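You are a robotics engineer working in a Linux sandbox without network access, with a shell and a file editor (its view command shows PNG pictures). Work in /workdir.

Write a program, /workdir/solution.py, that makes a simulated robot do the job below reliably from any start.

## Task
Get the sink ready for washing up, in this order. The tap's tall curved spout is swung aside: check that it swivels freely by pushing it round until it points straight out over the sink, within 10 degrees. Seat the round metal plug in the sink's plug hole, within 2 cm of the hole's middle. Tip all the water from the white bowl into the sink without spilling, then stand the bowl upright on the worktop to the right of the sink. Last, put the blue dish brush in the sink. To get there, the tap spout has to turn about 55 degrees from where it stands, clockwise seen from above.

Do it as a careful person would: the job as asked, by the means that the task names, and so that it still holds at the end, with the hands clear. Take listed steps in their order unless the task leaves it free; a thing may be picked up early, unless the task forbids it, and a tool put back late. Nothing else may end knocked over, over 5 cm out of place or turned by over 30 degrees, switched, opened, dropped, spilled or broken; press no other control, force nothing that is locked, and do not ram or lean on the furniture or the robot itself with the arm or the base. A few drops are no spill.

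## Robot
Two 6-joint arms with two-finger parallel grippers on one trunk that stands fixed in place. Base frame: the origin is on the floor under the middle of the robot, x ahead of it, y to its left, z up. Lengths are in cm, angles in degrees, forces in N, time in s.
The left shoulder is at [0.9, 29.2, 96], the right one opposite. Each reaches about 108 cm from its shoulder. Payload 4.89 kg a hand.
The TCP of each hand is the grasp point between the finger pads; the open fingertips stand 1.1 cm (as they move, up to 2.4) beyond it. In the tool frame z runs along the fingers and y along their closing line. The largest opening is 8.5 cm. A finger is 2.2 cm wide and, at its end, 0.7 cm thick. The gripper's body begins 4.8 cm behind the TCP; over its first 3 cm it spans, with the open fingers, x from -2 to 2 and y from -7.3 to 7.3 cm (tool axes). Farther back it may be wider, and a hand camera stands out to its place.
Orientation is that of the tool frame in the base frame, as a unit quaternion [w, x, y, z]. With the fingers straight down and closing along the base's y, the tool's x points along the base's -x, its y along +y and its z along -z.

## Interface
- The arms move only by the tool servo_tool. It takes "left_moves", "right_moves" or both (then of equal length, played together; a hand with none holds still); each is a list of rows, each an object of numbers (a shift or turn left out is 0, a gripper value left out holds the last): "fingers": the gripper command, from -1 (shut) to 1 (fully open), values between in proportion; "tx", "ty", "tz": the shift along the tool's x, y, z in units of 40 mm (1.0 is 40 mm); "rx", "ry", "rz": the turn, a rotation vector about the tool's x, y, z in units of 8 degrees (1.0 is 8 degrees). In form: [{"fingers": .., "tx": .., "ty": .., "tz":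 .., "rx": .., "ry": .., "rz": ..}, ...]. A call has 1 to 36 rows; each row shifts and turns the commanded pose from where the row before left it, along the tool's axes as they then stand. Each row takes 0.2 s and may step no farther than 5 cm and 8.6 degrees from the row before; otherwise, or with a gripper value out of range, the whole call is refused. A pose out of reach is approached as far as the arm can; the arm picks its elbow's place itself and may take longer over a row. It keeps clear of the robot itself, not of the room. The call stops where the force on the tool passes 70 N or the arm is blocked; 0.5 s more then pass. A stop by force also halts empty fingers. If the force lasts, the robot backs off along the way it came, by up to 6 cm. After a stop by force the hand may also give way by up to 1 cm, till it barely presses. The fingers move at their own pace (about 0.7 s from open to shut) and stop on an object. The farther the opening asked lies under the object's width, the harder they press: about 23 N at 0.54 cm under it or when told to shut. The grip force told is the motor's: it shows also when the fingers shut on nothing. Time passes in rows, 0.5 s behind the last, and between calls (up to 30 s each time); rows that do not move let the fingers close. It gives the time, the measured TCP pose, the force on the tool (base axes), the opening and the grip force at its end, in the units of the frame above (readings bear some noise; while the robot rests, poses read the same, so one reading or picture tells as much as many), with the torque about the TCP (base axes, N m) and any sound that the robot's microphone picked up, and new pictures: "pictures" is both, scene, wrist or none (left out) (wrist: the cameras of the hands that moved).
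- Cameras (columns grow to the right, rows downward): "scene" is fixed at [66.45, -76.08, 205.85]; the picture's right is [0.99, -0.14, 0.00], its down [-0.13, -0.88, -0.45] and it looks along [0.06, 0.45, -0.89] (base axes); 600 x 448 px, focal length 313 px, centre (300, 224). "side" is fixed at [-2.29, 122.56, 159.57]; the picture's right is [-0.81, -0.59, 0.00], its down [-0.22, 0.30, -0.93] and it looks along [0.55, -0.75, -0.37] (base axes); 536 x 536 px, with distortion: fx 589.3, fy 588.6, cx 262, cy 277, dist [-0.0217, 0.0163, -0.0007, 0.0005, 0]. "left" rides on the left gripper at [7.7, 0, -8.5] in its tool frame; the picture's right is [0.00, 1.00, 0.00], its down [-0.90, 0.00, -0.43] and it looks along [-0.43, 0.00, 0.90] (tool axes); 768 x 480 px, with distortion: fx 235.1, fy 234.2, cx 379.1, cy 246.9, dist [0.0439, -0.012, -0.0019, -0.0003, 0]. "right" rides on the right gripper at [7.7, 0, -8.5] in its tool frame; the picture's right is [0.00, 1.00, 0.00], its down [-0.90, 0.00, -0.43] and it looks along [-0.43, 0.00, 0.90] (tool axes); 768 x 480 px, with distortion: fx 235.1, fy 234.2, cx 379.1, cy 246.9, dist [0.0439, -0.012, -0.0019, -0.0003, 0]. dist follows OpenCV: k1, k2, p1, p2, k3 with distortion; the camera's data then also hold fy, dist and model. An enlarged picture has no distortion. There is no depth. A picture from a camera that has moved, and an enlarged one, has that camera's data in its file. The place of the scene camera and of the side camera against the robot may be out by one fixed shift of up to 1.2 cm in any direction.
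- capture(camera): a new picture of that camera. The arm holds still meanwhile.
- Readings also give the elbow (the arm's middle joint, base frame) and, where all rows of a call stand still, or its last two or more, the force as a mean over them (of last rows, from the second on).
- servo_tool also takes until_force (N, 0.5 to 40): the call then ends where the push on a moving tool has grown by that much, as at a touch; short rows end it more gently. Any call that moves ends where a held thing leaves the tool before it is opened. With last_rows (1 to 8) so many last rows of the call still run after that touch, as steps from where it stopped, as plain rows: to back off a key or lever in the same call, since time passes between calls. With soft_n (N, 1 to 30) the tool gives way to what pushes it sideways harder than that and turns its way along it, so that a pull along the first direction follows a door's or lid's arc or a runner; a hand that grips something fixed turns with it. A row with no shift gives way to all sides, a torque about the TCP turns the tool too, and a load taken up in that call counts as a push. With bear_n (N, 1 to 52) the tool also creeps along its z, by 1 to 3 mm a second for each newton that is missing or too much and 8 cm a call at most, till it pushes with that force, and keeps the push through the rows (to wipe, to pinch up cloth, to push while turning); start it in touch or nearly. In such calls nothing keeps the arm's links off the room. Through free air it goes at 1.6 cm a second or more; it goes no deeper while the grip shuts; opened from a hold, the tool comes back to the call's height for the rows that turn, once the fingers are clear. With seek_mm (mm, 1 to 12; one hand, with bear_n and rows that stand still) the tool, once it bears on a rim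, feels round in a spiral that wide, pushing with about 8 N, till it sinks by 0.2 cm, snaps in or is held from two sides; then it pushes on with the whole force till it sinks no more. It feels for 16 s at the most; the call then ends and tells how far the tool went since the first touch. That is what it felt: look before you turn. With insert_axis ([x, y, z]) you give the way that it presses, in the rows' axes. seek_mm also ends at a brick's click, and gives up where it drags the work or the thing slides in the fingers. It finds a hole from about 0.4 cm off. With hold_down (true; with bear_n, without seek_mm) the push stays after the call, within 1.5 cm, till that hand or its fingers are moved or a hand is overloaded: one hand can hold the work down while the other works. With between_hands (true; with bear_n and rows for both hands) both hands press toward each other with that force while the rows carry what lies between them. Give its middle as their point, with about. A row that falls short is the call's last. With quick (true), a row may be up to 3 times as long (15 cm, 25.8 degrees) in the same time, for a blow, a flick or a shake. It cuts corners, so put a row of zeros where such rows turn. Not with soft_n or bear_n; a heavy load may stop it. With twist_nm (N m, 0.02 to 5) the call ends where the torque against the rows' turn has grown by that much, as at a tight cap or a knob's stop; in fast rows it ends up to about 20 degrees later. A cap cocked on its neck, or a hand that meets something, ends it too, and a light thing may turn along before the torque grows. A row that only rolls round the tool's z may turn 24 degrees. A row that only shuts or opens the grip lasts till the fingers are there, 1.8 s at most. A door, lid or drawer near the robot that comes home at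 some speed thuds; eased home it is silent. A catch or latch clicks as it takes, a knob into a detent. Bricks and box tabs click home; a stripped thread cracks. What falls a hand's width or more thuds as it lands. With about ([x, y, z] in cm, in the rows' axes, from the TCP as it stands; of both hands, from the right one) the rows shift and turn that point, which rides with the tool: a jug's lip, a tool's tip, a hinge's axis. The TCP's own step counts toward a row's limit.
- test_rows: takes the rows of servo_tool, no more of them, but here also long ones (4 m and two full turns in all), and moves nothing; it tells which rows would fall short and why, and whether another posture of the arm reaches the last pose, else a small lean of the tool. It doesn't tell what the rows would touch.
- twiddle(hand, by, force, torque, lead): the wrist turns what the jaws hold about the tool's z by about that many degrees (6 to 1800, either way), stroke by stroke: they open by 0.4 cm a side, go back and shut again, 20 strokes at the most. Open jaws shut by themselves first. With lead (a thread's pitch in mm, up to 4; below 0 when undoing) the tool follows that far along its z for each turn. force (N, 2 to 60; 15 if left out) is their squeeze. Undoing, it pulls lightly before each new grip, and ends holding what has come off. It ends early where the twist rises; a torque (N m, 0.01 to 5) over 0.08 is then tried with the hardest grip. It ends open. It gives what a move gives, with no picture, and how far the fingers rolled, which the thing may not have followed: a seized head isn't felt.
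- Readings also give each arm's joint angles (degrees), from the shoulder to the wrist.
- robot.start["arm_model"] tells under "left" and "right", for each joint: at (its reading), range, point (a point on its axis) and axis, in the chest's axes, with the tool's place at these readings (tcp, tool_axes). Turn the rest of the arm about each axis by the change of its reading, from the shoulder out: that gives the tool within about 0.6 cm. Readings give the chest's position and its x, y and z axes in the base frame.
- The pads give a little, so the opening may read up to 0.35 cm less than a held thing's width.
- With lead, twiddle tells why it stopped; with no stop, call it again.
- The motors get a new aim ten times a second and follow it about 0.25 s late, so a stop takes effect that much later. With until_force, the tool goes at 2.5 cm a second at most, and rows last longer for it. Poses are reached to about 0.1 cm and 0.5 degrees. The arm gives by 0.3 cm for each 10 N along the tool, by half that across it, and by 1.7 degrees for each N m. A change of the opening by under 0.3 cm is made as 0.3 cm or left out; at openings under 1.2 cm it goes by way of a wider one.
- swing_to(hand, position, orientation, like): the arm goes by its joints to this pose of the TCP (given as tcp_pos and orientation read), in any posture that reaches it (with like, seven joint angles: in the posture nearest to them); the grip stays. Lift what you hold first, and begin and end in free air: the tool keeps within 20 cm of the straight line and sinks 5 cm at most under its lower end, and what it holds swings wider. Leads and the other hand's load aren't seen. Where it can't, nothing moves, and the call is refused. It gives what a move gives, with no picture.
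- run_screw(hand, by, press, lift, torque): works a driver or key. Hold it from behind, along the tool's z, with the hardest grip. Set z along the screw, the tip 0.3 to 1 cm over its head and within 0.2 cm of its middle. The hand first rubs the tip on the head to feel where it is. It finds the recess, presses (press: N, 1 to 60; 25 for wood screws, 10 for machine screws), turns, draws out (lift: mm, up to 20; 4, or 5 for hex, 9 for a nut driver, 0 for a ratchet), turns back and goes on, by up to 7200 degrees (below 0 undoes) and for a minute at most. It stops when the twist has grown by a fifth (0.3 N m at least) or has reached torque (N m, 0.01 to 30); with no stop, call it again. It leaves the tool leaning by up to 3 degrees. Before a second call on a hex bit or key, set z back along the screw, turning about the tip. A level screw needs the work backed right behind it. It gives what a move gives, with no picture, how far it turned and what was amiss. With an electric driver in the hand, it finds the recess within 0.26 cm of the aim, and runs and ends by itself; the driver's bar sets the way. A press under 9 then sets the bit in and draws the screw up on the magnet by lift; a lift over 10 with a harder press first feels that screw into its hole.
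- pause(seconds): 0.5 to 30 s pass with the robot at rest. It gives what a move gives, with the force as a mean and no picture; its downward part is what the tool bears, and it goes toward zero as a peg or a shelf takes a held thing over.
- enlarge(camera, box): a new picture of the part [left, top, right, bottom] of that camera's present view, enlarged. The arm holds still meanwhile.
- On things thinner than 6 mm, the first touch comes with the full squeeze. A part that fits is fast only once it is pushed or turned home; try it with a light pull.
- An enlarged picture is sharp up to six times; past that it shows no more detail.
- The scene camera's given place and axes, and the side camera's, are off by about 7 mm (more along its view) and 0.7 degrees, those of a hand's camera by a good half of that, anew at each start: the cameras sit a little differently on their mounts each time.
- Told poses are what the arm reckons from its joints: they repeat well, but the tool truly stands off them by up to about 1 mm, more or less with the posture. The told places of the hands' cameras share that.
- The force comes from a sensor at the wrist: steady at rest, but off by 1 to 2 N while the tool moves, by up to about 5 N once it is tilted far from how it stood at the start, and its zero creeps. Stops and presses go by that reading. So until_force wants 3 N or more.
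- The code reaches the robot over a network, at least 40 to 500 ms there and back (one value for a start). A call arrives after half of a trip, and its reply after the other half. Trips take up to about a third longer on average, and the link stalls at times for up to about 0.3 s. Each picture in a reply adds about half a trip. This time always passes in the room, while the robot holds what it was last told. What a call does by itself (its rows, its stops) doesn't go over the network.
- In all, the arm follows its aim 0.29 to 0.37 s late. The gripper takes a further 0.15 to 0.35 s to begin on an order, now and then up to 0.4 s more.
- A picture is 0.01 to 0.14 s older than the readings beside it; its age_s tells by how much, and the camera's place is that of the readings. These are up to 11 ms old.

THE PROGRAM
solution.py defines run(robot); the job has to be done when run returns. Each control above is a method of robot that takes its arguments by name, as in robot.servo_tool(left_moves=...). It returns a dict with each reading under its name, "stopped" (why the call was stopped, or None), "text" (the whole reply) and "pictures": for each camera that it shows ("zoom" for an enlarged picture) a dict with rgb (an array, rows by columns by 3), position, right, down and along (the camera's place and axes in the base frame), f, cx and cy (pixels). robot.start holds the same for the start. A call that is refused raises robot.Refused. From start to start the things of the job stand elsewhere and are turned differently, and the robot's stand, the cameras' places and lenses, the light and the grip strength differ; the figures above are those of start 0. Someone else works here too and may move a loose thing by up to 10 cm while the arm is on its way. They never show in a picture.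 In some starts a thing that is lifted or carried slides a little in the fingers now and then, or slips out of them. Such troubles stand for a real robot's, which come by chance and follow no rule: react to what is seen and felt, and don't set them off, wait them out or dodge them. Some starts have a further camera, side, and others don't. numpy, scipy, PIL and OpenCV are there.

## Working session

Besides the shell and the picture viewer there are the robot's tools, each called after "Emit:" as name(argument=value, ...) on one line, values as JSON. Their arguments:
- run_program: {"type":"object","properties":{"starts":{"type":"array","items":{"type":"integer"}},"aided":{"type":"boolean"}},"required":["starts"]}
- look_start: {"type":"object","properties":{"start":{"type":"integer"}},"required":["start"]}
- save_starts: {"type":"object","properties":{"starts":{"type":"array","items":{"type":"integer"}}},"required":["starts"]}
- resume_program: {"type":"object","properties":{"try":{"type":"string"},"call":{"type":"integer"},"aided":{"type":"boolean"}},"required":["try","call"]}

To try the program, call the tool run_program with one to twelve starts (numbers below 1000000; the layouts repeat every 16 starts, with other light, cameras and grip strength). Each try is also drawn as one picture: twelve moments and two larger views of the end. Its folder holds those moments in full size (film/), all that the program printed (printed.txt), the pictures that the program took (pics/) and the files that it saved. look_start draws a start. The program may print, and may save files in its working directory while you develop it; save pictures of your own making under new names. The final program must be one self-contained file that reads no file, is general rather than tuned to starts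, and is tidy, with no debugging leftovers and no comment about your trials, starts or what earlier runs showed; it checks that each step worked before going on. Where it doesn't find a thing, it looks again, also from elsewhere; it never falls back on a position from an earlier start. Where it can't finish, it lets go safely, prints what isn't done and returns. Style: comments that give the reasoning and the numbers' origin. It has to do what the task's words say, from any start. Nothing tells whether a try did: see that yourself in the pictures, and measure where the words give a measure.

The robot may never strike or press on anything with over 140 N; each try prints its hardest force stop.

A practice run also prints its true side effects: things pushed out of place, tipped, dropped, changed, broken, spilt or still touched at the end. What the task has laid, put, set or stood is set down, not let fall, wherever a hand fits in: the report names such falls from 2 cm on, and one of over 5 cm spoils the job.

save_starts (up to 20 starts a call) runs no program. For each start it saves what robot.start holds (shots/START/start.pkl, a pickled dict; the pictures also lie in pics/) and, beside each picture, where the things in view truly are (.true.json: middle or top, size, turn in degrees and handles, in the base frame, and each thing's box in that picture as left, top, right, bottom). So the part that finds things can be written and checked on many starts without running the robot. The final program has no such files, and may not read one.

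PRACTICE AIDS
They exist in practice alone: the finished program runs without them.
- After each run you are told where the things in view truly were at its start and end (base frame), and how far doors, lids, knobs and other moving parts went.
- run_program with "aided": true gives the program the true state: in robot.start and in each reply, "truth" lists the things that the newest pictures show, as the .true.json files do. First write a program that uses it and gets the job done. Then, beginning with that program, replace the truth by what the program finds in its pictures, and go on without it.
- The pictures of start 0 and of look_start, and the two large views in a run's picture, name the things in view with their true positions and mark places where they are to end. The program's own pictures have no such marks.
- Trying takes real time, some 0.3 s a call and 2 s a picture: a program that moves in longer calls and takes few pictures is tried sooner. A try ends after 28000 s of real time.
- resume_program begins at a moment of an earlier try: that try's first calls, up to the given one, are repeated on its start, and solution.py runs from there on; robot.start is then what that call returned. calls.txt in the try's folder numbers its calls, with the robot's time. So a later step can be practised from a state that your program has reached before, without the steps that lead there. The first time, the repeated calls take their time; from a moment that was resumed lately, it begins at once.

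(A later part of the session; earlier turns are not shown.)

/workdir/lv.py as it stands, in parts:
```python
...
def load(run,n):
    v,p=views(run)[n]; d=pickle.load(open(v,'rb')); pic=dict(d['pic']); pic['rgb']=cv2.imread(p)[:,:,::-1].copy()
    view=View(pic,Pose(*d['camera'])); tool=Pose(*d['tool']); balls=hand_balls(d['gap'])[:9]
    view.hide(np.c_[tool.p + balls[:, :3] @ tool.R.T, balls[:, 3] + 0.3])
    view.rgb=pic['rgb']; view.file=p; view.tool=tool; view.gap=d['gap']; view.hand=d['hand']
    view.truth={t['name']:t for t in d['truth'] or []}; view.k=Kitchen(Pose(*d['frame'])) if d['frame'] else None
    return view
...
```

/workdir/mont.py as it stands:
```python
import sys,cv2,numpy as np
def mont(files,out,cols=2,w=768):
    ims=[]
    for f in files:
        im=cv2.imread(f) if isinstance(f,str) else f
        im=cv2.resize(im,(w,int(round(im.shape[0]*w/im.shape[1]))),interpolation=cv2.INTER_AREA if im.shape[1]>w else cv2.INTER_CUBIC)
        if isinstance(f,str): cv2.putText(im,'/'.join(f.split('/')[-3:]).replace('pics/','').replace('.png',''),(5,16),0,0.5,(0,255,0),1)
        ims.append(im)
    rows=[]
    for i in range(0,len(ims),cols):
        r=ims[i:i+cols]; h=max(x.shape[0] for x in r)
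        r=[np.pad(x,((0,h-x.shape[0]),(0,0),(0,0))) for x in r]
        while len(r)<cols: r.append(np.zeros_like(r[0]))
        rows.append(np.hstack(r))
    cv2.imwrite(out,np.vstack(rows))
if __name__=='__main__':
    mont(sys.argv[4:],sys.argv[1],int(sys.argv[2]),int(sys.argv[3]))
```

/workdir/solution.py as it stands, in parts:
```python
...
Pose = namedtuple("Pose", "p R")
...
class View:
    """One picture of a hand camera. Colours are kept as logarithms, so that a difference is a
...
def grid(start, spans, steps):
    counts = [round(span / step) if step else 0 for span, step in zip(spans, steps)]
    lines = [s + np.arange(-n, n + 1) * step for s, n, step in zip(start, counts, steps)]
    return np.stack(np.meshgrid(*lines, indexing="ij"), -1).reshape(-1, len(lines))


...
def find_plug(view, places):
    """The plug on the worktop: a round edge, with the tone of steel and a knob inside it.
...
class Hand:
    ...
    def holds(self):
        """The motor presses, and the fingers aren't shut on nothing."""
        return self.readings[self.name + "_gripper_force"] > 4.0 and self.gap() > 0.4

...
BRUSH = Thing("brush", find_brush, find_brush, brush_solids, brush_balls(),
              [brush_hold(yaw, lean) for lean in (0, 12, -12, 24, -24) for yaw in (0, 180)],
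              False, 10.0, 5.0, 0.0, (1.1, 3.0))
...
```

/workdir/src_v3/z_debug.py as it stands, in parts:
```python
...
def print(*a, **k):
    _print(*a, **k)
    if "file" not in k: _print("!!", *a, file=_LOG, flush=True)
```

Emit:
run_program(starts=[1012,1013,1014,1015,20484,31765,47206,58327,612345,733330,850001,999983])

```text
start 1012: the program ran to its end; ended at 556 s after 146 calls; force stops 0; side effects: none; picture: runs/031_start1012/film.png
truly, at the start (base frame, cm): tap spout middle [103.3, 13.6, 118.2], turned to 55.0 degrees (shut 0.0, open 60.0); plug middle [94.1, -29.2, 92.3], turned -55.0 degrees; kitchen sink plug hole top [87.3, 20.0, 74.0], turned -90.0 degrees; washing-up bowl middle [69.3, 69.0, 95.2], turned 157.0 degrees; sink bowl middle [84.5, 20.0, 75.2], turned -90.0 degrees; right worktop top [83.8, -47.3, 91.0], turned -90.0 degrees; dish brush middle [64.1, -11.2, 93.0], turned 11.0 degrees; sink bowl inside top [84.3, 20.0, 74.0], turned -90.0 degrees
truly, at the end (base frame, cm): tap spout middle [100.0, 20.1, 118.2], turned to -1.2 degrees (shut 0.0, open 60.0); plug middle [87.3, 19.8, 75.3], turned -96.0 degrees; kitchen sink plug hole top [87.3, 20.0, 74.0], turned -90.0 degrees; washing-up bowl middle [68.7, -27.8, 95.2], turned 85.0 degrees; sink bowl middle [84.5, 20.0, 75.2], turned -90.0 degrees; right worktop top [83.8, -47.3, 91.0], turned -90.0 degrees; dish brush middle [78.0, 23.9, 76.0], turned 90.0 degrees; sink bowl inside top [84.3, 20.0, 74.0], turned -90.0 degrees
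truly, parts that move: tap spout turns from 0 (shut) to 60 (open) degrees: 55 at the start, -1.2 to 55 on the way, -1.2 at the end; tap lever turns from 0 (shut) to 40 (open) degrees: -0 at the start, -0 to -0 on the way, -0 at the end; top drawer slides from 0 (shut) to 475 (open) mm: 0 at the start, 0 to 0 on the way, 0 at the end; second drawer slides from 0 (shut) to 475 (open) mm: 0 at the start, 0 to 0 on the way, 0 at the end; right sink cupboard door turns from 0 (shut) to 94 (open) degrees: 0 at the start, 0 to 0 on the way, 0 at the end; left sink cupboard door turns from 0 (shut) to 94 (open) degrees: 0 at the start, 0 to 0 on the way, 0 at the end

start 1013: the program ran to its end; ended at 623 s after 190 calls; force stops 0; side effects: none; picture: runs/031_start1013/film.png
truly, at the start (base frame, cm): tap spout middle [103.3, 13.6, 118.2], turned to 55.0 degrees (shut 0.0, open 60.0); plug middle [83.8, -15.1, 92.3], turned 140.0 degrees; kitchen sink plug hole top [87.3, 20.0, 74.0], turned -90.0 degrees; washing-up bowl middle [64.0, 54.7, 95.2], turned 87.0 degrees; sink bowl middle [84.5, 20.0, 75.2], turned -90.0 degrees; right worktop top [83.8, -47.3, 91.0], turned -90.0 degrees; dish brush middle [70.3, -31.9, 93.0], turned -155.0 degrees; sink bowl inside top [84.3, 20.0, 74.0], turned -90.0 degrees
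truly, at the end (base frame, cm): tap spout middle [100.0, 20.1, 118.2], turned to -0.7 degrees (shut 0.0, open 60.0); plug middle [87.4, 20.2, 75.3], turned -134.0 degrees; kitchen sink plug hole top [87.3, 20.0, 74.0], turned -90.0 degrees; washing-up bowl middle [67.7, -22.2, 95.2], turned -40.0 degrees; sink bowl middle [84.5, 20.0, 75.2], turned -90.0 degrees; right worktop top [83.8, -47.3, 91.0], turned -90.0 degrees; dish brush middle [77.6, 20.3, 76.0], turned 90.0 degrees; sink bowl inside top [84.3, 20.0, 74.0], turned -90.0 degrees
truly, parts that move: tap spout turns from 0 (shut) to 60 (open) degrees: 55 at the start, -0.7 to 55 on the way, -0.7 at the end; tap lever turns from 0 (shut) to 40 (open) degrees: -0 at the start, -0 to -0 on the way, -0 at the end; top drawer slides from 0 (shut) to 475 (open) mm: 0 at the start, 0 to 0 on the way, 0 at the end; second drawer slides from 0 (shut) to 475 (open) mm: 0 at the start, 0 to 0 on the way, 0 at the end; right sink cupboard door turns from 0 (shut) to 94 (open) degrees: 0 at the start, 0 to 0 on the way, 0 at the end
Taking it up anew: the fingers missed the plug
Taking it up anew: the right hand was stopped: stopped in row 10 (right hand): the held thing left the tool; the commanded pose is now the measured one

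start 1014: the program ran to its end; ended at 483 s after 151 calls; force stops 0; side effects: none; picture: runs/031_start1014/film.png
truly, at the start (base frame, cm): tap spout middle [108.3, 13.6, 118.2], turned to 55.0 degrees (shut 0.0, open 60.0); plug middle [83.9, -24.5, 92.3], turned 97.0 degrees; kitchen sink plug hole top [92.3, 20.0, 74.0], turned -90.0 degrees; washing-up bowl middle [75.4, 69.8, 95.2], turned 9.0 degrees; sink bowl middle [89.5, 20.0, 75.2], turned -90.0 degrees; right worktop top [88.8, -47.3, 91.0], turned -90.0 degrees; dish brush middle [73.6, -39.7, 93.0], turned 13.0 degrees; sink bowl inside top [89.3, 20.0, 74.0], turned -90.0 degrees
truly, at the end (base frame, cm): tap spout middle [105.0, 20.3, 118.2], turned to -2.2 degrees (shut 0.0, open 60.0); plug middle [92.3, 19.5, 75.3], turned -172.0 degrees; kitchen sink plug hole top [92.3, 20.0, 74.0], turned -90.0 degrees; washing-up bowl middle [73.9, -22.0, 95.2], turned -53.0 degrees; sink bowl middle [89.5, 20.0, 75.2], turned -90.0 degrees; right worktop top [88.8, -47.3, 91.0], turned -90.0 degrees; dish brush middle [82.9, 20.2, 76.0], turned 91.0 degrees; sink bowl inside top [89.3, 20.0, 74.0], turned -90.0 degrees
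truly, parts that move: tap spout turns from 0 (shut) to 60 (open) degrees: 55 at the start, -2.2 to 55 on the way, -2.2 at the end; tap lever turns from 0 (shut) to 40 (open) degrees: -0 at the start, -0 to -0 on the way, -0 at the end; top drawer slides from 0 (shut) to 475 (open) mm: 0 at the start, 0 to 0 on the way, 0 at the end; second drawer slides from 0 (shut) to 475 (open) mm: 0 at the start, 0 to 0 on the way, 0 at the end; right sink cupboard door turns from 0 (shut) to 94 (open) degrees: 0 at the start, 0 to 0 on the way, 0 at the end
Taking it up anew: the right hand was stopped: stopped in row 11 (right hand): the held thing left the tool; the commanded pose is now the measured one

start 1015: the program ran to its end; ended at 436 s after 124 calls; force stops 0; side effects: none; picture: runs/031_start1015/film.png
truly, at the start (base frame, cm): tap spout middle [103.3, 13.6, 118.2], turned to 55.0 degrees (shut 0.0, open 60.0); plug middle [82.1, -30.1, 92.3], turned 73.0 degrees; kitchen sink plug hole top [87.3, 20.0, 74.0], turned -90.0 degrees; washing-up bowl middle [67.5, 61.9, 95.2], turned -166.0 degrees; sink bowl middle [84.5, 20.0, 75.2], turned -90.0 degrees; right worktop top [83.8, -47.3, 91.0], turned -90.0 degrees; dish brush middle [58.4, -24.7, 93.0], turned 106.0 degrees; sink bowl inside top [84.3, 20.0, 74.0], turned -90.0 degrees
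truly, at the end (base frame, cm): tap spout middle [100.0, 20.0, 118.2], turned to 0.2 degrees (shut 0.0, open 60.0); plug middle [87.5, 20.3, 75.3], turned 163.0 degrees; kitchen sink plug hole top [87.3, 20.0, 74.0], turned -90.0 degrees; washing-up bowl middle [76.6, -31.0, 95.2], turned 145.0 degrees; sink bowl middle [84.5, 20.0, 75.2], turned -90.0 degrees; right worktop top [83.8, -47.3, 91.0], turned -90.0 degrees; dish brush middle [77.9, 19.9, 76.0], turned -90.0 degrees; sink bowl inside top [84.3, 20.0, 74.0], turned -90.0 degrees
truly, parts that move: tap spout turns from 0 (shut) to 60 (open) degrees: 55 at the start, 0.2 to 55 on the way, 0.2 at the end; tap lever turns from 0 (shut) to 40 (open) degrees: -0 at the start, -0 to -0 on the way, -0 at the end; top drawer slides from 0 (shut) to 475 (open) mm: 0 at the start, 0 to 0 on the way, 0 at the end; second drawer slides from 0 (shut) to 475 (open) mm: 0 at the start, 0 to 0 on the way, 0 at the end

start 20484: the program ran to its end; ended at 514 s after 144 calls; force stops 0; side effects: none; picture: runs/031_start20484/film.png
truly, at the start (base frame, cm): tap spout middle [103.3, 13.6, 118.2], turned to 55.0 degrees (shut 0.0, open 60.0); plug middle [94.1, -29.2, 92.3], turned -55.0 degrees; kitchen sink plug hole top [87.3, 20.0, 74.0], turned -90.0 degrees; washing-up bowl middle [69.3, 69.0, 95.2], turned 157.0 degrees; sink bowl middle [84.5, 20.0, 75.2], turned -90.0 degrees; right worktop top [83.8, -47.3, 91.0], turned -90.0 degrees; dish brush middle [64.1, -11.2, 93.0], turned 11.0 degrees; sink bowl inside top [84.3, 20.0, 74.0], turned -90.0 degrees
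truly, at the end (base frame, cm): tap spout middle [100.0, 20.0, 118.2], turned to -0.3 degrees (shut 0.0, open 60.0); plug middle [87.6, 19.7, 75.3], turned 8.0 degrees; kitchen sink plug hole top [87.3, 20.0, 74.0], turned -90.0 degrees; washing-up bowl middle [68.7, -27.9, 95.2], turned 85.0 degrees; sink bowl middle [84.5, 20.0, 75.2], turned -90.0 degrees; right worktop top [83.8, -47.3, 91.0], turned -90.0 degrees; dish brush middle [77.7, 24.0, 76.0], turned 90.0 degrees; sink bowl inside top [84.3, 20.0, 74.0], turned -90.0 degrees
truly, parts that move: tap spout turns from 0 (shut) to 60 (open) degrees: 55 at the start, -0.3 to 55 on the way, -0.3 at the end; tap lever turns from 0 (shut) to 40 (open) degrees: -0 at the start, -0 to -0 on the way, -0 at the end; top drawer slides from 0 (shut) to 475 (open) mm: 0 at the start, 0 to 0 on the way, 0 at the end; second drawer slides from 0 (shut) to 475 (open) mm: 0 at the start, 0 to 0 on the way, 0 at the end; right sink cupboard door turns from 0 (shut) to 94 (open) degrees: 0 at the start, 0 to 0 on the way, 0 at the end; left sink cupboard door turns from 0 (shut) to 94 (open) degrees: 0 at the start, 0 to 0 on the way, 0 at the end

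start 31765: the program ran to its end; ended at 548 s after 145 calls; force stops 0; side effects: none; picture: runs/031_start31765/film.png
truly, at the start (base frame, cm): tap spout middle [103.3, 13.6, 118.2], turned to 55.0 degrees (shut 0.0, open 60.0); plug middle [83.8, -15.1, 92.3], turned 140.0 degrees; kitchen sink plug hole top [87.3, 20.0, 74.0], turned -90.0 degrees; washing-up bowl middle [64.0, 54.7, 95.2], turned 87.0 degrees; sink bowl middle [84.5, 20.0, 75.2], turned -90.0 degrees; right worktop top [83.8, -47.3, 91.0], turned -90.0 degrees; dish brush middle [70.3, -31.9, 93.0], turned -155.0 degrees; sink bowl inside top [84.3, 20.0, 74.0], turned -90.0 degrees
truly, at the end (base frame, cm): tap spout middle [100.0, 20.1, 118.2], turned to -0.9 degrees (shut 0.0, open 60.0); plug middle [87.2, 20.1, 75.3], turned -115.0 degrees; kitchen sink plug hole top [87.3, 20.0, 74.0], turned -90.0 degrees; washing-up bowl middle [68.4, -22.2, 95.2], turned 20.0 degrees; sink bowl middle [84.5, 20.0, 75.2], turned -90.0 degrees; right worktop top [83.8, -47.3, 91.0], turned -90.0 degrees; dish brush middle [77.7, 20.7, 76.0], turned 89.0 degrees; sink bowl inside top [84.3, 20.0, 74.0], turned -90.0 degrees
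truly, parts that move: tap spout turns from 0 (shut) to 60 (open) degrees: 55 at the start, -0.9 to 55 on the way, -0.9 at the end; tap lever turns from 0 (shut) to 40 (open) degrees: -0 at the start, -0 to -0 on the way, -0 at the end; top drawer slides from 0 (shut) to 475 (open) mm: 0 at the start, 0 to 0 on the way, 0 at the end; right sink cupboard door turns from 0 (shut) to 94 (open) degrees: 0 at the start, 0 to 0 on the way, 0 at the end

start 47206: the program ran to its end; ended at 518 s after 138 calls; force stops 0; side effects: none; picture: runs/031_start47206/film.png
truly, at the start (base frame, cm): tap spout middle [108.3, 13.6, 118.2], turned to 55.0 degrees (shut 0.0, open 60.0); plug middle [83.9, -24.5, 92.3], turned 97.0 degrees; kitchen sink plug hole top [92.3, 20.0, 74.0], turned -90.0 degrees; washing-up bowl middle [75.4, 69.8, 95.2], turned 9.0 degrees; sink bowl middle [89.5, 20.0, 75.2], turned -90.0 degrees; right worktop top [88.8, -47.3, 91.0], turned -90.0 degrees; dish brush middle [73.6, -39.7, 93.0], turned 13.0 degrees; sink bowl inside top [89.3, 20.0, 74.0], turned -90.0 degrees
truly, at the end (base frame, cm): tap spout middle [105.0, 20.0, 118.2], turned to -0.5 degrees (shut 0.0, open 60.0); plug middle [92.4, 20.2, 75.3], turned -172.0 degrees; kitchen sink plug hole top [92.3, 20.0, 74.0], turned -90.0 degrees; washing-up bowl middle [73.2, -22.1, 95.2], turned -51.0 degrees; sink bowl middle [89.5, 20.0, 75.2], turned -90.0 degrees; right worktop top [88.8, -47.3, 91.0], turned -90.0 degrees; dish brush middle [82.5, 20.3, 76.0], turned 90.0 degrees; sink bowl inside top [89.3, 20.0, 74.0], turned -90.0 degrees
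truly, parts that move: tap spout turns from 0 (shut) to 60 (open) degrees: 55 at the start, -0.5 to 55 on the way, -0.5 at the end; tap lever turns from 0 (shut) to 40 (open) degrees: -0 at the start, -0 to -0 on the way, -0 at the end; top drawer slides from 0 (shut) to 475 (open) mm: 0 at the start, 0 to 0 on the way, 0 at the end; second drawer slides from 0 (shut) to 475 (open) mm: 0 at the start, 0 to 0 on the way, 0 at the end; right sink cupboard door turns from 0 (shut) to 94 (open) degrees: 0 at the start, 0 to 0 on the way, 0 at the end

start 58327: the program ran to its end; ended at 529 s after 147 calls; force stops 0; side effects: none; picture: runs/031_start58327/film.png
truly, at the start (base frame, cm): tap spout middle [103.3, 13.6, 118.2], turned to 55.0 degrees (shut 0.0, open 60.0); plug middle [82.1, -30.1, 92.3], turned 73.0 degrees; kitchen sink plug hole top [87.3, 20.0, 74.0], turned -90.0 degrees; washing-up bowl middle [67.5, 61.9, 95.2], turned -166.0 degrees; sink bowl middle [84.5, 20.0, 75.2], turned -90.0 degrees; right worktop top [83.8, -47.3, 91.0], turned -90.0 degrees; dish brush middle [58.4, -24.7, 93.0], turned 106.0 degrees; sink bowl inside top [84.3, 20.0, 74.0], turned -90.0 degrees
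truly, at the end (base frame, cm): tap spout middle [100.0, 19.8, 118.2], turned to 0.9 degrees (shut 0.0, open 60.0); plug middle [87.3, 20.0, 75.3], turned 132.0 degrees; kitchen sink plug hole top [87.3, 20.0, 74.0], turned -90.0 degrees; washing-up bowl middle [77.6, -31.4, 95.2], turned 128.0 degrees; sink bowl middle [84.5, 20.0, 75.2], turned -90.0 degrees; right worktop top [83.8, -47.3, 91.0], turned -90.0 degrees; dish brush middle [77.6, 19.7, 76.0], turned 90.0 degrees; sink bowl inside top [84.3, 20.0, 74.0], turned -90.0 degrees
truly, parts that move: tap spout turns from 0 (shut) to 60 (open) degrees: 55 at the start, 0.9 to 55 on the way, 0.9 at the end; tap lever turns from 0 (shut) to 40 (open) degrees: -0 at the start, -0 to -0 on the way, -0 at the end; top drawer slides from 0 (shut) to 475 (open) mm: 0 at the start, 0 to 0 on the way, 0 at the end; second drawer slides from 0 (shut) to 475 (open) mm: 0 at the start, 0 to 0 on the way, 0 at the end

start 612345: the program ran to its end; ended at 572 s after 158 calls; force stops 0; side effects: none; picture: runs/031_start612345/film.png
truly, at the start (base frame, cm): tap spout middle [108.3, 13.6, 118.2], turned to 55.0 degrees (shut 0.0, open 60.0); plug middle [82.2, -23.8, 92.3], turned -4.0 degrees; kitchen sink plug hole top [92.3, 20.0, 74.0], turned -90.0 degrees; washing-up bowl middle [69.7, 74.5, 95.2], turned 31.0 degrees; sink bowl middle [89.5, 20.0, 75.2], turned -90.0 degrees; right worktop top [88.8, -47.3, 91.0], turned -90.0 degrees; dish brush middle [66.6, -30.6, 93.0], turned 67.0 degrees; sink bowl inside top [89.3, 20.0, 74.0], turned -90.0 degrees
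truly, at the end (base frame, cm): tap spout middle [105.0, 20.1, 118.2], turned to -0.9 degrees (shut 0.0, open 60.0); plug middle [92.5, 20.5, 75.3], turned 57.0 degrees; kitchen sink plug hole top [92.3, 20.0, 74.0], turned -90.0 degrees; washing-up bowl middle [72.9, -22.3, 95.2], turned -19.0 degrees; sink bowl middle [89.5, 20.0, 75.2], turned -90.0 degrees; right worktop top [88.8, -47.3, 91.0], turned -90.0 degrees; dish brush middle [82.5, 20.5, 76.0], turned 88.0 degrees; sink bowl inside top [89.3, 20.0, 74.0], turned -90.0 degrees
truly, parts that move: tap spout turns from 0 (shut) to 60 (open) degrees: 55 at the start, -0.9 to 55 on the way, -0.9 at the end; tap lever turns from 0 (shut) to 40 (open) degrees: -0 at the start, -0 to -0 on the way, -0 at the end; top drawer slides from 0 (shut) to 475 (open) mm: 0 at the start, 0 to 0 on the way, 0 at the end; second drawer slides from 0 (shut) to 475 (open) mm: 0 at the start, 0 to 0 on the way, 0 at the end; right sink cupboard door turns from 0 (shut) to 94 (open) degrees: 0 at the start, 0 to 0 on the way, 0 at the end

start 733330: the program ran to its end; ended at 537 s after 147 calls; force stops 0; side effects: none; picture: runs/031_start733330/film.png
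truly, at the start (base frame, cm): tap spout middle [103.3, 8.6, 118.2], turned to 55.0 degrees (shut 0.0, open 60.0); plug middle [83.7, -23.2, 92.3], turned -25.0 degrees; kitchen sink plug hole top [87.3, 15.0, 74.0], turned -90.0 degrees; washing-up bowl middle [92.3, 56.9, 95.2], turned 124.0 degrees; sink bowl middle [84.5, 15.0, 75.2], turned -90.0 degrees; right worktop top [83.8, -52.3, 91.0], turned -90.0 degrees; dish brush middle [57.8, -19.4, 93.0], turned -91.0 degrees; sink bowl inside top [84.3, 15.0, 74.0], turned -90.0 degrees
truly, at the end (base frame, cm): tap spout middle [100.0, 15.1, 118.2], turned to -0.4 degrees (shut 0.0, open 60.0); plug middle [87.2, 14.9, 75.3], turned -56.0 degrees; kitchen sink plug hole top [87.3, 15.0, 74.0], turned -90.0 degrees; washing-up bowl middle [74.1, -26.9, 95.2], turned 65.0 degrees; sink bowl middle [84.5, 15.0, 75.2], turned -90.0 degrees; right worktop top [83.8, -52.3, 91.0], turned -90.0 degrees; dish brush middle [77.7, 15.2, 76.0], turned 90.0 degrees; sink bowl inside top [84.3, 15.0, 74.0], turned -90.0 degrees
truly, parts that move: tap spout turns from 0 (shut) to 60 (open) degrees: 55 at the start, -0.4 to 55 on the way, -0.4 at the end; tap lever turns from 0 (shut) to 40 (open) degrees: -0 at the start, -0 to -0 on the way, -0 at the end; top drawer slides from 0 (shut) to 475 (open) mm: 0 at the start, 0 to 0 on the way, 0 at the end

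start 850001: the program ran to its end; ended at 442 s after 124 calls; force stops 0; side effects: none; picture: runs/031_start850001/film.png
truly, at the start (base frame, cm): tap spout middle [103.3, 13.6, 118.2], turned to 55.0 degrees (shut 0.0, open 60.0); plug middle [73.9, -17.5, 92.3], turned -50.0 degrees; kitchen sink plug hole top [87.3, 20.0, 74.0], turned -90.0 degrees; washing-up bowl middle [89.4, 63.9, 95.2], turned 111.0 degrees; sink bowl middle [84.5, 20.0, 75.2], turned -90.0 degrees; right worktop top [83.8, -47.3, 91.0], turned -90.0 degrees; dish brush middle [69.5, -30.2, 93.0], turned -4.0 degrees; sink bowl inside top [84.3, 20.0, 74.0], turned -90.0 degrees
truly, at the end (base frame, cm): tap spout middle [100.0, 19.9, 118.2], turned to 0.1 degrees (shut 0.0, open 60.0); plug middle [87.3, 20.2, 75.3], turned 25.0 degrees; kitchen sink plug hole top [87.3, 20.0, 74.0], turned -90.0 degrees; washing-up bowl middle [68.0, -22.1, 95.2], turned 5.0 degrees; sink bowl middle [84.5, 20.0, 75.2], turned -90.0 degrees; right worktop top [83.8, -47.3, 91.0], turned -90.0 degrees; dish brush middle [77.5, 20.5, 76.0], turned 89.0 degrees; sink bowl inside top [84.3, 20.0, 74.0], turned -90.0 degrees
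truly, parts that move: tap spout turns from 0 (shut) to 60 (open) degrees: 55 at the start, 0.1 to 55 on the way, 0.1 at the end; tap lever turns from 0 (shut) to 40 (open) degrees: -0 at the start, -0 to -0 on the way, -0 at the end; top drawer slides from 0 (shut) to 475 (open) mm: 0 at the start, 0 to 0 on the way, 0 at the end; right sink cupboard door turns from 0 (shut) to 94 (open) degrees: 0 at the start, 0 to 0 on the way, 0 at the end

start 999983: the program ran to its end; ended at 549 s after 161 calls; force stops 0; side effects: none; picture: runs/031_start999983/film.png
truly, at the start (base frame, cm): tap spout middle [103.3, 13.6, 118.2], turned to 55.0 degrees (shut 0.0, open 60.0); plug middle [82.9, -29.6, 92.3], turned -73.0 degrees; kitchen sink plug hole top [87.3, 20.0, 74.0], turned -90.0 degrees; washing-up bowl middle [62.1, 65.9, 95.2], turned -83.0 degrees; sink bowl middle [84.5, 20.0, 75.2], turned -90.0 degrees; right worktop top [83.8, -47.3, 91.0], turned -90.0 degrees; dish brush middle [68.5, -18.9, 93.0], turned 122.0 degrees; sink bowl inside top [84.3, 20.0, 74.0], turned -90.0 degrees
truly, at the end (base frame, cm): tap spout middle [100.0, 20.1, 118.2], turned to -0.7 degrees (shut 0.0, open 60.0); plug middle [87.5, 20.3, 75.3], turned -28.0 degrees; kitchen sink plug hole top [87.3, 20.0, 74.0], turned -90.0 degrees; washing-up bowl middle [67.9, -21.8, 95.2], turned -100.0 degrees; sink bowl middle [84.5, 20.0, 75.2], turned -90.0 degrees; right worktop top [83.8, -47.3, 91.0], turned -90.0 degrees; dish brush middle [77.6, 20.5, 76.0], turned 90.0 degrees; sink bowl inside top [84.3, 20.0, 74.0], turned -90.0 degrees
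truly, parts that move: tap spout turns from 0 (shut) to 60 (open) degrees: 55 at the start, -0.7 to 55 on the way, -0.7 at the end; tap lever turns from 0 (shut) to 40 (open) degrees: -0 at the start, -0 to -0 on the way, -0 at the end; top drawer slides from 0 (shut) to 475 (open) mm: 0 at the start, 0 to 0 on the way, 0 at the end; second drawer slides from 0 (shut) to 475 (open) mm: 0 at the start, 0 to 0 on the way, 0 at the end; right sink cupboard door turns from 0 (shut) to 94 (open) degrees: 0 at the start, 0 to 0 on the way, 0 at the end
```

```bash
cd /workdir && r=runs/031_start; for s in 1013 1014; do echo == $s; ls ${r}$s/pics/*.png | xargs -n1 basename | tr '\n' ' '; echo; cat ${r}$s/calls.txt | cut -c1-140 | awk '{printf "%s %s %s | ", $1,$2,substr($4,1,3)}' | cut -c1-2600; echo; for f in ${r}$s/pics/*_right.json; do python3 -c "
import json,sys; j=json.load(open('$f')); print('$f'[-14:],j['position'])"; done; done; f=""; for s in runs/031_*; do f="$f $(ls $s/pics/*_right.png | tail -1)"; done; python3 mont.py my/fin031_bowls.png 3 520 $f
```

```text
== 1013
000_left.png 000_right.png 000_scene.png 000_side.png 006_left.png 009_left.png 011_left.png 029_left.png 031_left.png 034_left.png 038_right.png 044_left.png 056_left.png 058_left.png 062_right.png 078_right.png 082_left.png 084_left.png 100_left.png 103_left.png 106_right.png 109_right.png 117_right.png 119_right.png 122_right.png 138_right.png 140_right.png 144_left.png 148_left.png 171_left.png 173_left.png 201_left.png 205_right.png 208_left.png 222_left.png 224_left.png 227_left.png 229_left.png 
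1 1.5 ser | 2 2.4 ser | 3 6.5 ser | 4 9.8 ser | 5 9.8 cap | 6 20.3 ser | 7 20.3 cap | 8 24.5 ser | 9 24.6 cap | 10 31.3 ser | 11 39.0 ser | 12 40.7 ser | 13 43.2 ser | 14 52.8 ser | 15 54.5 ser | 16 56.6 ser | 17 58.5 ser | 18 66.4 ser | 19 67.5 ser | 20 72.4 ser | 21 72.4 cap | 22 76.6 ser | 23 76.7 cap | 24 81.5 ser | 25 81.6 cap | 26 89.2 ser | 27 93.9 ser | 28 93.9 cap | 29 100.5 ser | 30 105.6 ser | 31 110.1 ser | 32 110.2 cap | 33 112.5 ser | 34 116.6 ser | 35 119.0 ser | 36 120.5 ser | 37 122.0 ser | 38 124.3 ser | 39 126.4 ser | 40 131.5 ser | 41 131.6 cap | 42 136.3 ser | 43 136.4 cap | 44 144.9 ser | 45 152.0 ser | 46 152.1 cap | 47 153.8 ser | 48 158.1 ser | 49 160.5 ser | 50 162.7 ser | 51 165.3 ser | 52 171.8 ser | 53 174.3 ser | 54 177.3 ser | 55 178.6 ser | 56 180.8 ser | 57 182.8 ser | 58 182.8 cap | 59 188.9 ser | 60 196.4 ser | 61 196.5 cap | 62 202.7 ser | 63 202.7 cap | 64 204.4 ser | 65 208.7 ser | 66 211.2 ser | 67 213.3 ser | 68 215.9 ser | 69 221.1 ser | 70 228.3 ser | 71 230.8 ser | 72 233.6 ser | 73 235.1 ser | 74 237.3 ser | 75 239.5 ser | 76 239.5 cap | 77 246.5 ser | 78 246.6 cap | 79 254.2 ser | 80 258.9 ser | 81 258.9 cap | 82 267.5 ser | 83 267.6 cap | 84 269.3 ser | 85 274.6 ser | 86 277.1 ser | 87 279.0 ser | 88 281.3 ser | 89 283.2 ser | 90 283.2 cap | 91 291.4 ser | 92 291.4 cap | 93 299.8 ser | 94 300.0 cap | 95 301.7 ser | 96 307.0 ser | 97 309.4 ser | 98 311.6 ser | 99 314.3 ser | 100 321.1 ser | 101 327.0 ser | 102 332.9 ser | 103 335.5 ser | 104 338.5 ser | 105 340.0 ser | 106 342.4 ser | 107 343.9 ser | 108 344.0 cap | 109 349.5 ser | 110 349.5 cap | 111 354.9 ser | 112 361.6 ser | 113 361.6 cap | 114 363.1 ser | 115 368.4 ser | 116 370.9 ser | 117 370.9 cap | 118 375.8 ser | 119 377.9 ser | 120 381.5 ser | 121 383.8 ser | 122 391.3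 ser | 123 398.7 ser | 124 403.4 ser | 125 404.3 ser | 126 410.8 ser | 127 413.1 ser | 128 416.6 pau | 129 421.5 ser | 130 430.3 ser | 131 431.6 ser | 132 434.1 ser | 133 437.4 ser | 134 438.9 ser | 135 443.0 ser | 136 444.3 ser | 137 444.4 cap | 138 448.9 ser | 139 449.0 cap | 140 450.6 ser | 141 455.7 ser | 142 458.2 ser | 143 459.9 ser | 144 462.6 ser | 145 465.1 ser | 146 467.4 ser | 147 473.7 ser | 148 479.0 ser | 149 483.7 ser | 150 484.6 ser | 151 492.5 ser | 152 500.4 ser | 153 505.4 ser | 154 509.0 pau | 155 516.9 ser | 156 518.3 ser | 157 524.8 ser | 158 530.3 ser | 159 532.8 ser | 160 535.5 ser | 161 536.8 ser | 162 539.3 ser | 163 540.8 ser | 164 540.9 cap | 165 549.0 ser | 166 554.2 ser | 167 554.3 cap | 168 559.8 ser | 169 566.5 ser | 170 566.6 cap | 171 568.2 ser | 172 5

000_right.json [36.28, -17.89, 134.02]
038_right.json [50.63, -29.79, 136.84]
062_right.json [76.39, -19.12, 108.04]
078_right.json [48.64, -19.1, 107.98]
106_right.json [50.52, -29.75, 136.86]
109_right.json [80.72, -27.25, 112.66]
117_right.json [80.45, -26.57, 106.47]
119_right.json [50.77, -29.89, 136.87]
122_right.json [81.15, -27.08, 112.6]
138_right.json [57.57, -5.17, 112.5]
140_right.json [50.5, -29.72, 136.84]
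205_right.json [52.71, -22.09, 126.14]
== 1014
000_left.png 000_right.png 000_scene.png 000_side.png 006_left.png 009_left.png 011_left.png 031_left.png 033_left.png 036_left.png 040_right.png 043_right.png 059_right.png 063_left.png 065_left.png 082_left.png 084_left.png 088_right.png 090_right.png 100_right.png 102_right.png 105_right.png 120_right.png 122_right.png 126_left.png 131_left.png 158_left.png 162_right.png 165_left.png 180_left.png 182_left.png 184_left.png 186_left.png 
1 1.6 ser | 2 2.5 ser | 3 7.0 ser | 4 10.1 ser | 5 10.1 cap | 6 20.8 ser | 7 20.9 cap | 8 25.1 ser | 9 25.1 cap | 10 32.1 ser | 11 40.0 ser | 12 40.9 ser | 13 42.6 ser | 14 45.1 ser | 15 54.7 ser | 16 56.4 ser | 17 58.5 ser | 18 60.2 ser | 19 68.1 ser | 20 69.4 ser | 21 74.5 ser | 22 74.6 cap | 23 78.8 ser | 24 78.9 cap | 25 83.7 ser | 26 83.8 cap | 27 91.8 ser | 28 96.7 ser | 29 96.8 cap | 30 104.3 ser | 31 104.4 cap | 32 106.3 ser | 33 110.6 ser | 34 113.1 ser | 35 114.6 ser | 36 117.3 ser | 37 122.4 ser | 38 124.9 ser | 39 127.9 ser | 40 129.2 ser | 41 131.5 ser | 42 133.6 ser | 43 133.7 cap | 44 140.0 ser | 45 147.9 ser | 46 147.9 cap | 47 154.4 ser | 48 154.4 cap | 49 156.1 ser | 50 160.4 ser | 51 162.9 ser | 52 164.9 ser | 53 167.6 ser | 54 172.7 ser | 55 180.0 ser | 56 182.5 ser | 57 185.5 ser | 58 186.8 ser | 59 189.1 ser | 60 190.6 ser | 61 190.7 cap | 62 196.1 ser | 63 196.2 cap | 64 204.2 ser | 65 209.1 ser | 66 209.2 cap | 67 213.9 ser | 68 213.9 cap | 69 215.6 ser | 70 220.9 ser | 71 223.4 ser | 72 224.9 ser | 73 227.9 ser | 74 230.4 ser | 75 232.1 ser | 76 232.2 cap | 77 236.7 ser | 78 236.8 cap | 79 241.4 ser | 80 241.5 cap | 81 243.2 ser | 82 248.5 ser | 83 251.0 ser | 84 252.5 ser | 85 255.2 ser | 86 260.9 ser | 87 265.6 ser | 88 268.1 ser | 89 270.9 ser | 90 272.2 ser | 91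 274.7 ser | 92 276.2 ser | 93 276.3 cap | 94 281.8 ser | 95 281.8 cap | 96 287.5 ser | 97 294.2 ser | 98 294.2 cap | 99 295.7 ser | 100 301.0 ser | 101 303.6 ser | 102 303.6 cap | 103 308.3 ser | 104 310.8 ser | 105 314.4 ser | 106 321.3 ser | 107 328.1 ser | 108 332.7 ser | 109 333.8 ser | 110 340.7 ser | 111 342.9 ser | 112 350.9 ser | 113 359.6 ser | 114 363.4 ser | 115 366.9 pau | 116 375.0 ser | 117 376.7 ser | 118 383.2 ser | 119 388.7 ser | 120 391.0 ser | 121 393.9 ser | 122 395.6 ser | 123 398.1 ser | 124 399.4 ser | 125 399.5 cap | 126 407.6 ser | 127 413.1 ser | 128 413.2 cap | 129 418.9 ser | 130 425.8 ser | 131 425.9 cap | 132 427.6 ser | 133 432.9 ser | 134 435.4 ser | 135 436.7 ser | 136 439.4 ser | 137 445.1 ser | 138 448.6 ser | 139 451.1 ser | 140 454.2 ser | 141 455.7 ser | 142 458.2 ser | 143 459.7 ser | 144 459.7 cap | 145 466.8 ser | 146 466.9 cap | 147 472.5 ser | 148 472.6 cap | 149 476.8 ser | 150 476.8 cap | 151 483.2 ser | 

000_right.json [29.72, -10.82, 133.97]
040_right.json [56.26, -30.01, 136.57]
043_right.json [76.7, -24.41, 110.99]
059_right.json [59.01, -18.12, 111.05]
088_right.json [56.27, -30.15, 136.48]
090_right.json [62.65, -42.2, 112.34]
100_right.json [61.8, -38.19, 106.2]
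102_right.json [56.36, -30.15, 136.54]
105_right.json [61.2, -40.39, 112.32]
120_right.json [63.06, -5.4, 112.36]
122_right.json [56.55, -29.97, 136.67]
162_right.json [59.0, -22.05, 125.87]
```

View /workdir/my/fin031_bowls.png

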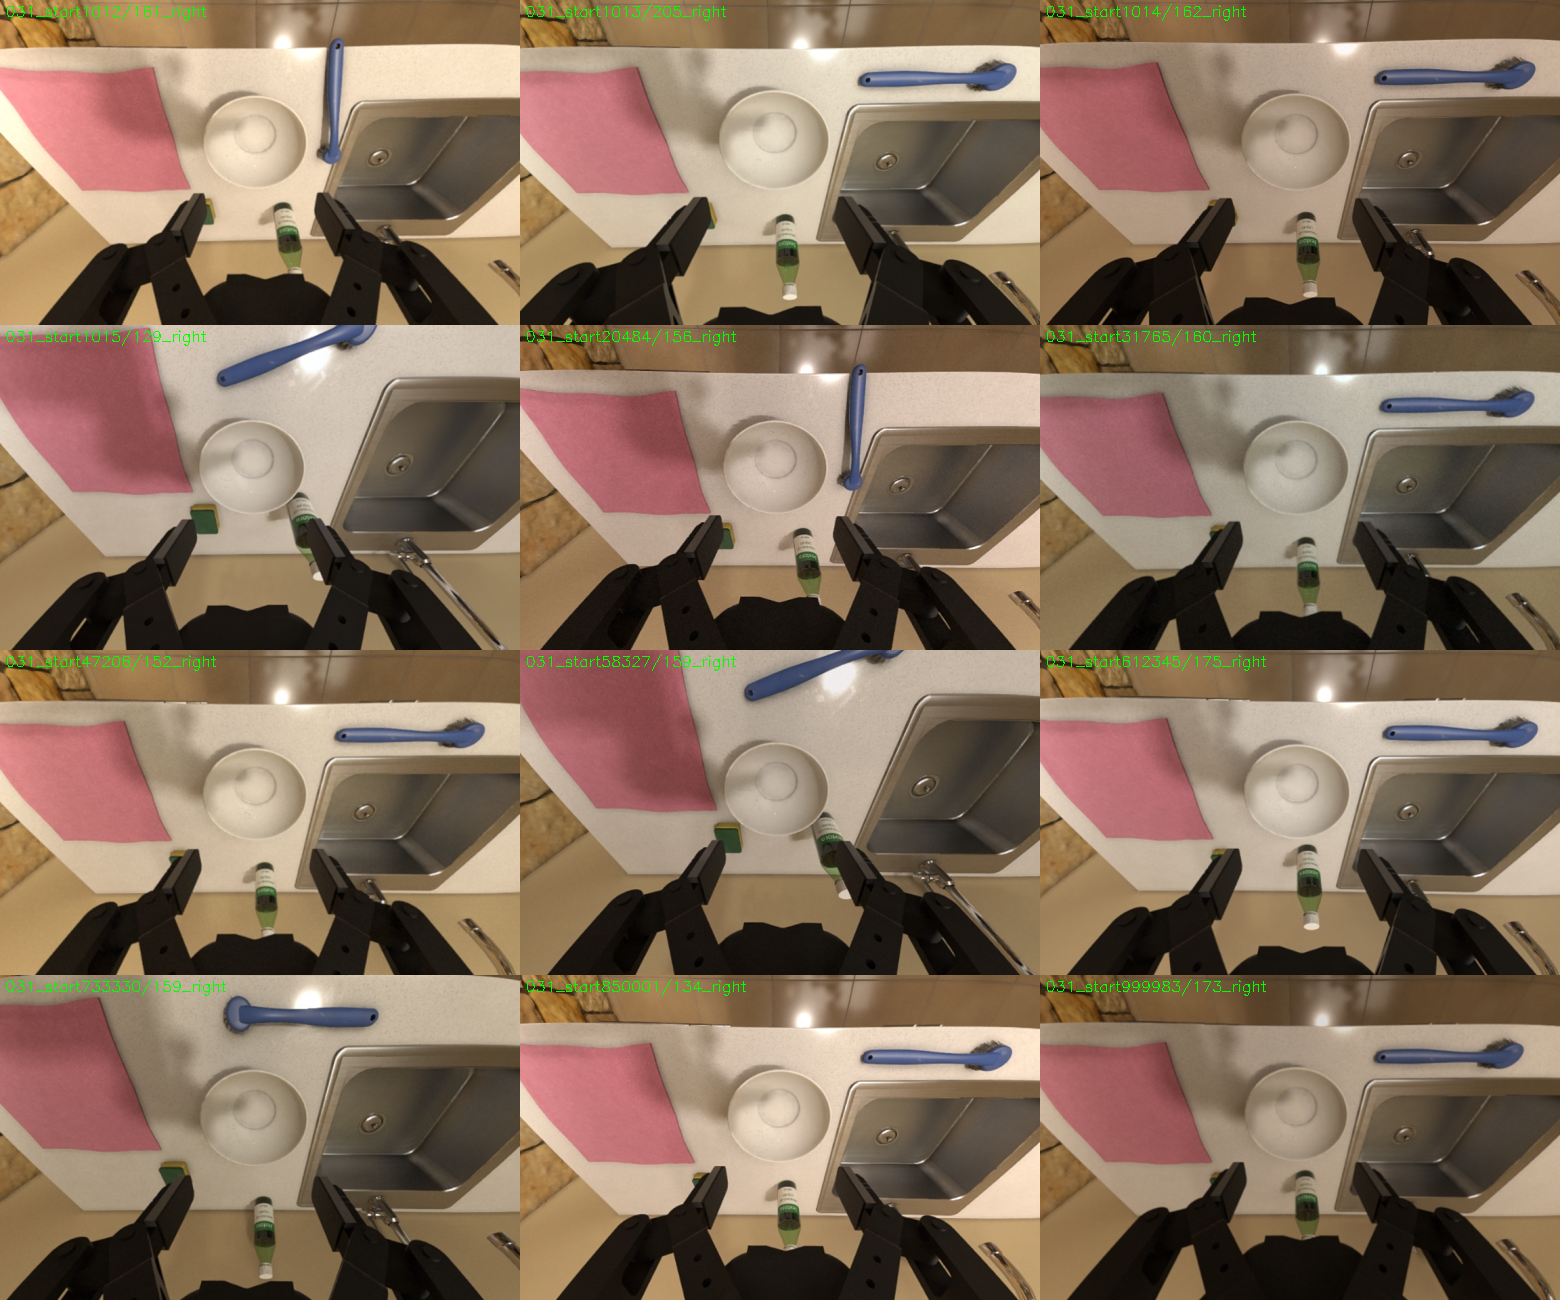

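```bash
cd /workdir && r=runs/031_start; python3 mont.py my/fin031_slip.png 3 520 ${r}1013/pics/109_right.png ${r}1013/pics/117_right.png ${r}1013/pics/122_right.png ${r}1014/pics/090_right.png ${r}1014/pics/100_right.png ${r}1014/pics/105_right.png ${r}1013/pics/044_left.png ${r}1013/pics/058_left.png ${r}1013/pics/062_right.png; python3 - <<'E'
import json,sys,numpy as np
sys.dont_write_bytecode=True
sys.path.insert(0,'/workdir')
import solution as S
from PIL import Image
def plug(f):
    j=json.load(open(f[:-4]+'.json')); j['rgb']=np.array(Image.open(f).convert('RGB'))
    cam=S.Pose(np.array(j['position']),np.array([j[k] for k in('right','down','along')]).T)
    v=S.View(j,cam)
    c=cam.p+cam.R[:,2]*(91-cam.p[2])/cam.R[2,2]
    r=S.find_plug(v,S.grid(c,[8,8,0],[.4,.4,0]))
    return None if r is None else r.p[:2]
p,q=(plug(f'/workdir/runs/031_start1013/pics/{n}.png') for n in('044_left','062_right')); print(p,q,np.linalg.norm(p-q))
for f in ('031_start1013/pics/117_right','031_start1014/pics/100_right','031_start1013/pics/109_right','031_start1014/pics/090_right'):
    j=json.load(open(f'/workdir/runs/{f}.json'))
    C=np.array([j[k] for k in('right','down','along')]).T
    T=np.array([[0,1,0],[-.90,0,-.43],[-.43,0,.90]]).T; T/=np.linalg.norm(T,axis=0)
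    R=C@T.T; print(f,'tcp',np.round(np.array(j['position'])-R@[7.7,0,-8.5],1),'z',np.round(R[:,2],2))
print('grasp tcp height',[round(91+h.p[2],1) for h in S.BRUSH.holds[:4]])
E
```

```text
[ 84.0625276  -15.13485842] [ 89.65120104 -20.00278274] 7.411474757302371
031_start1013/pics/117_right tcp [ 73.5 -29.9  98. ] z [ 0.  0. -1.]
031_start1014/pics/100_right tcp [ 68.9 -35.2  97.7] z [-0.    0.01 -1.  ]
031_start1013/pics/109_right tcp [ 73.8 -30.5 104.1] z [ 0.  0. -1.]
031_start1014/pics/090_right tcp [ 70.1 -40.4 103.8] z [-0.01  0.01 -1.  ]
grasp tcp height [np.float64(94.1), np.float64(94.1), np.float64(94.1), np.float64(94.1)]
```

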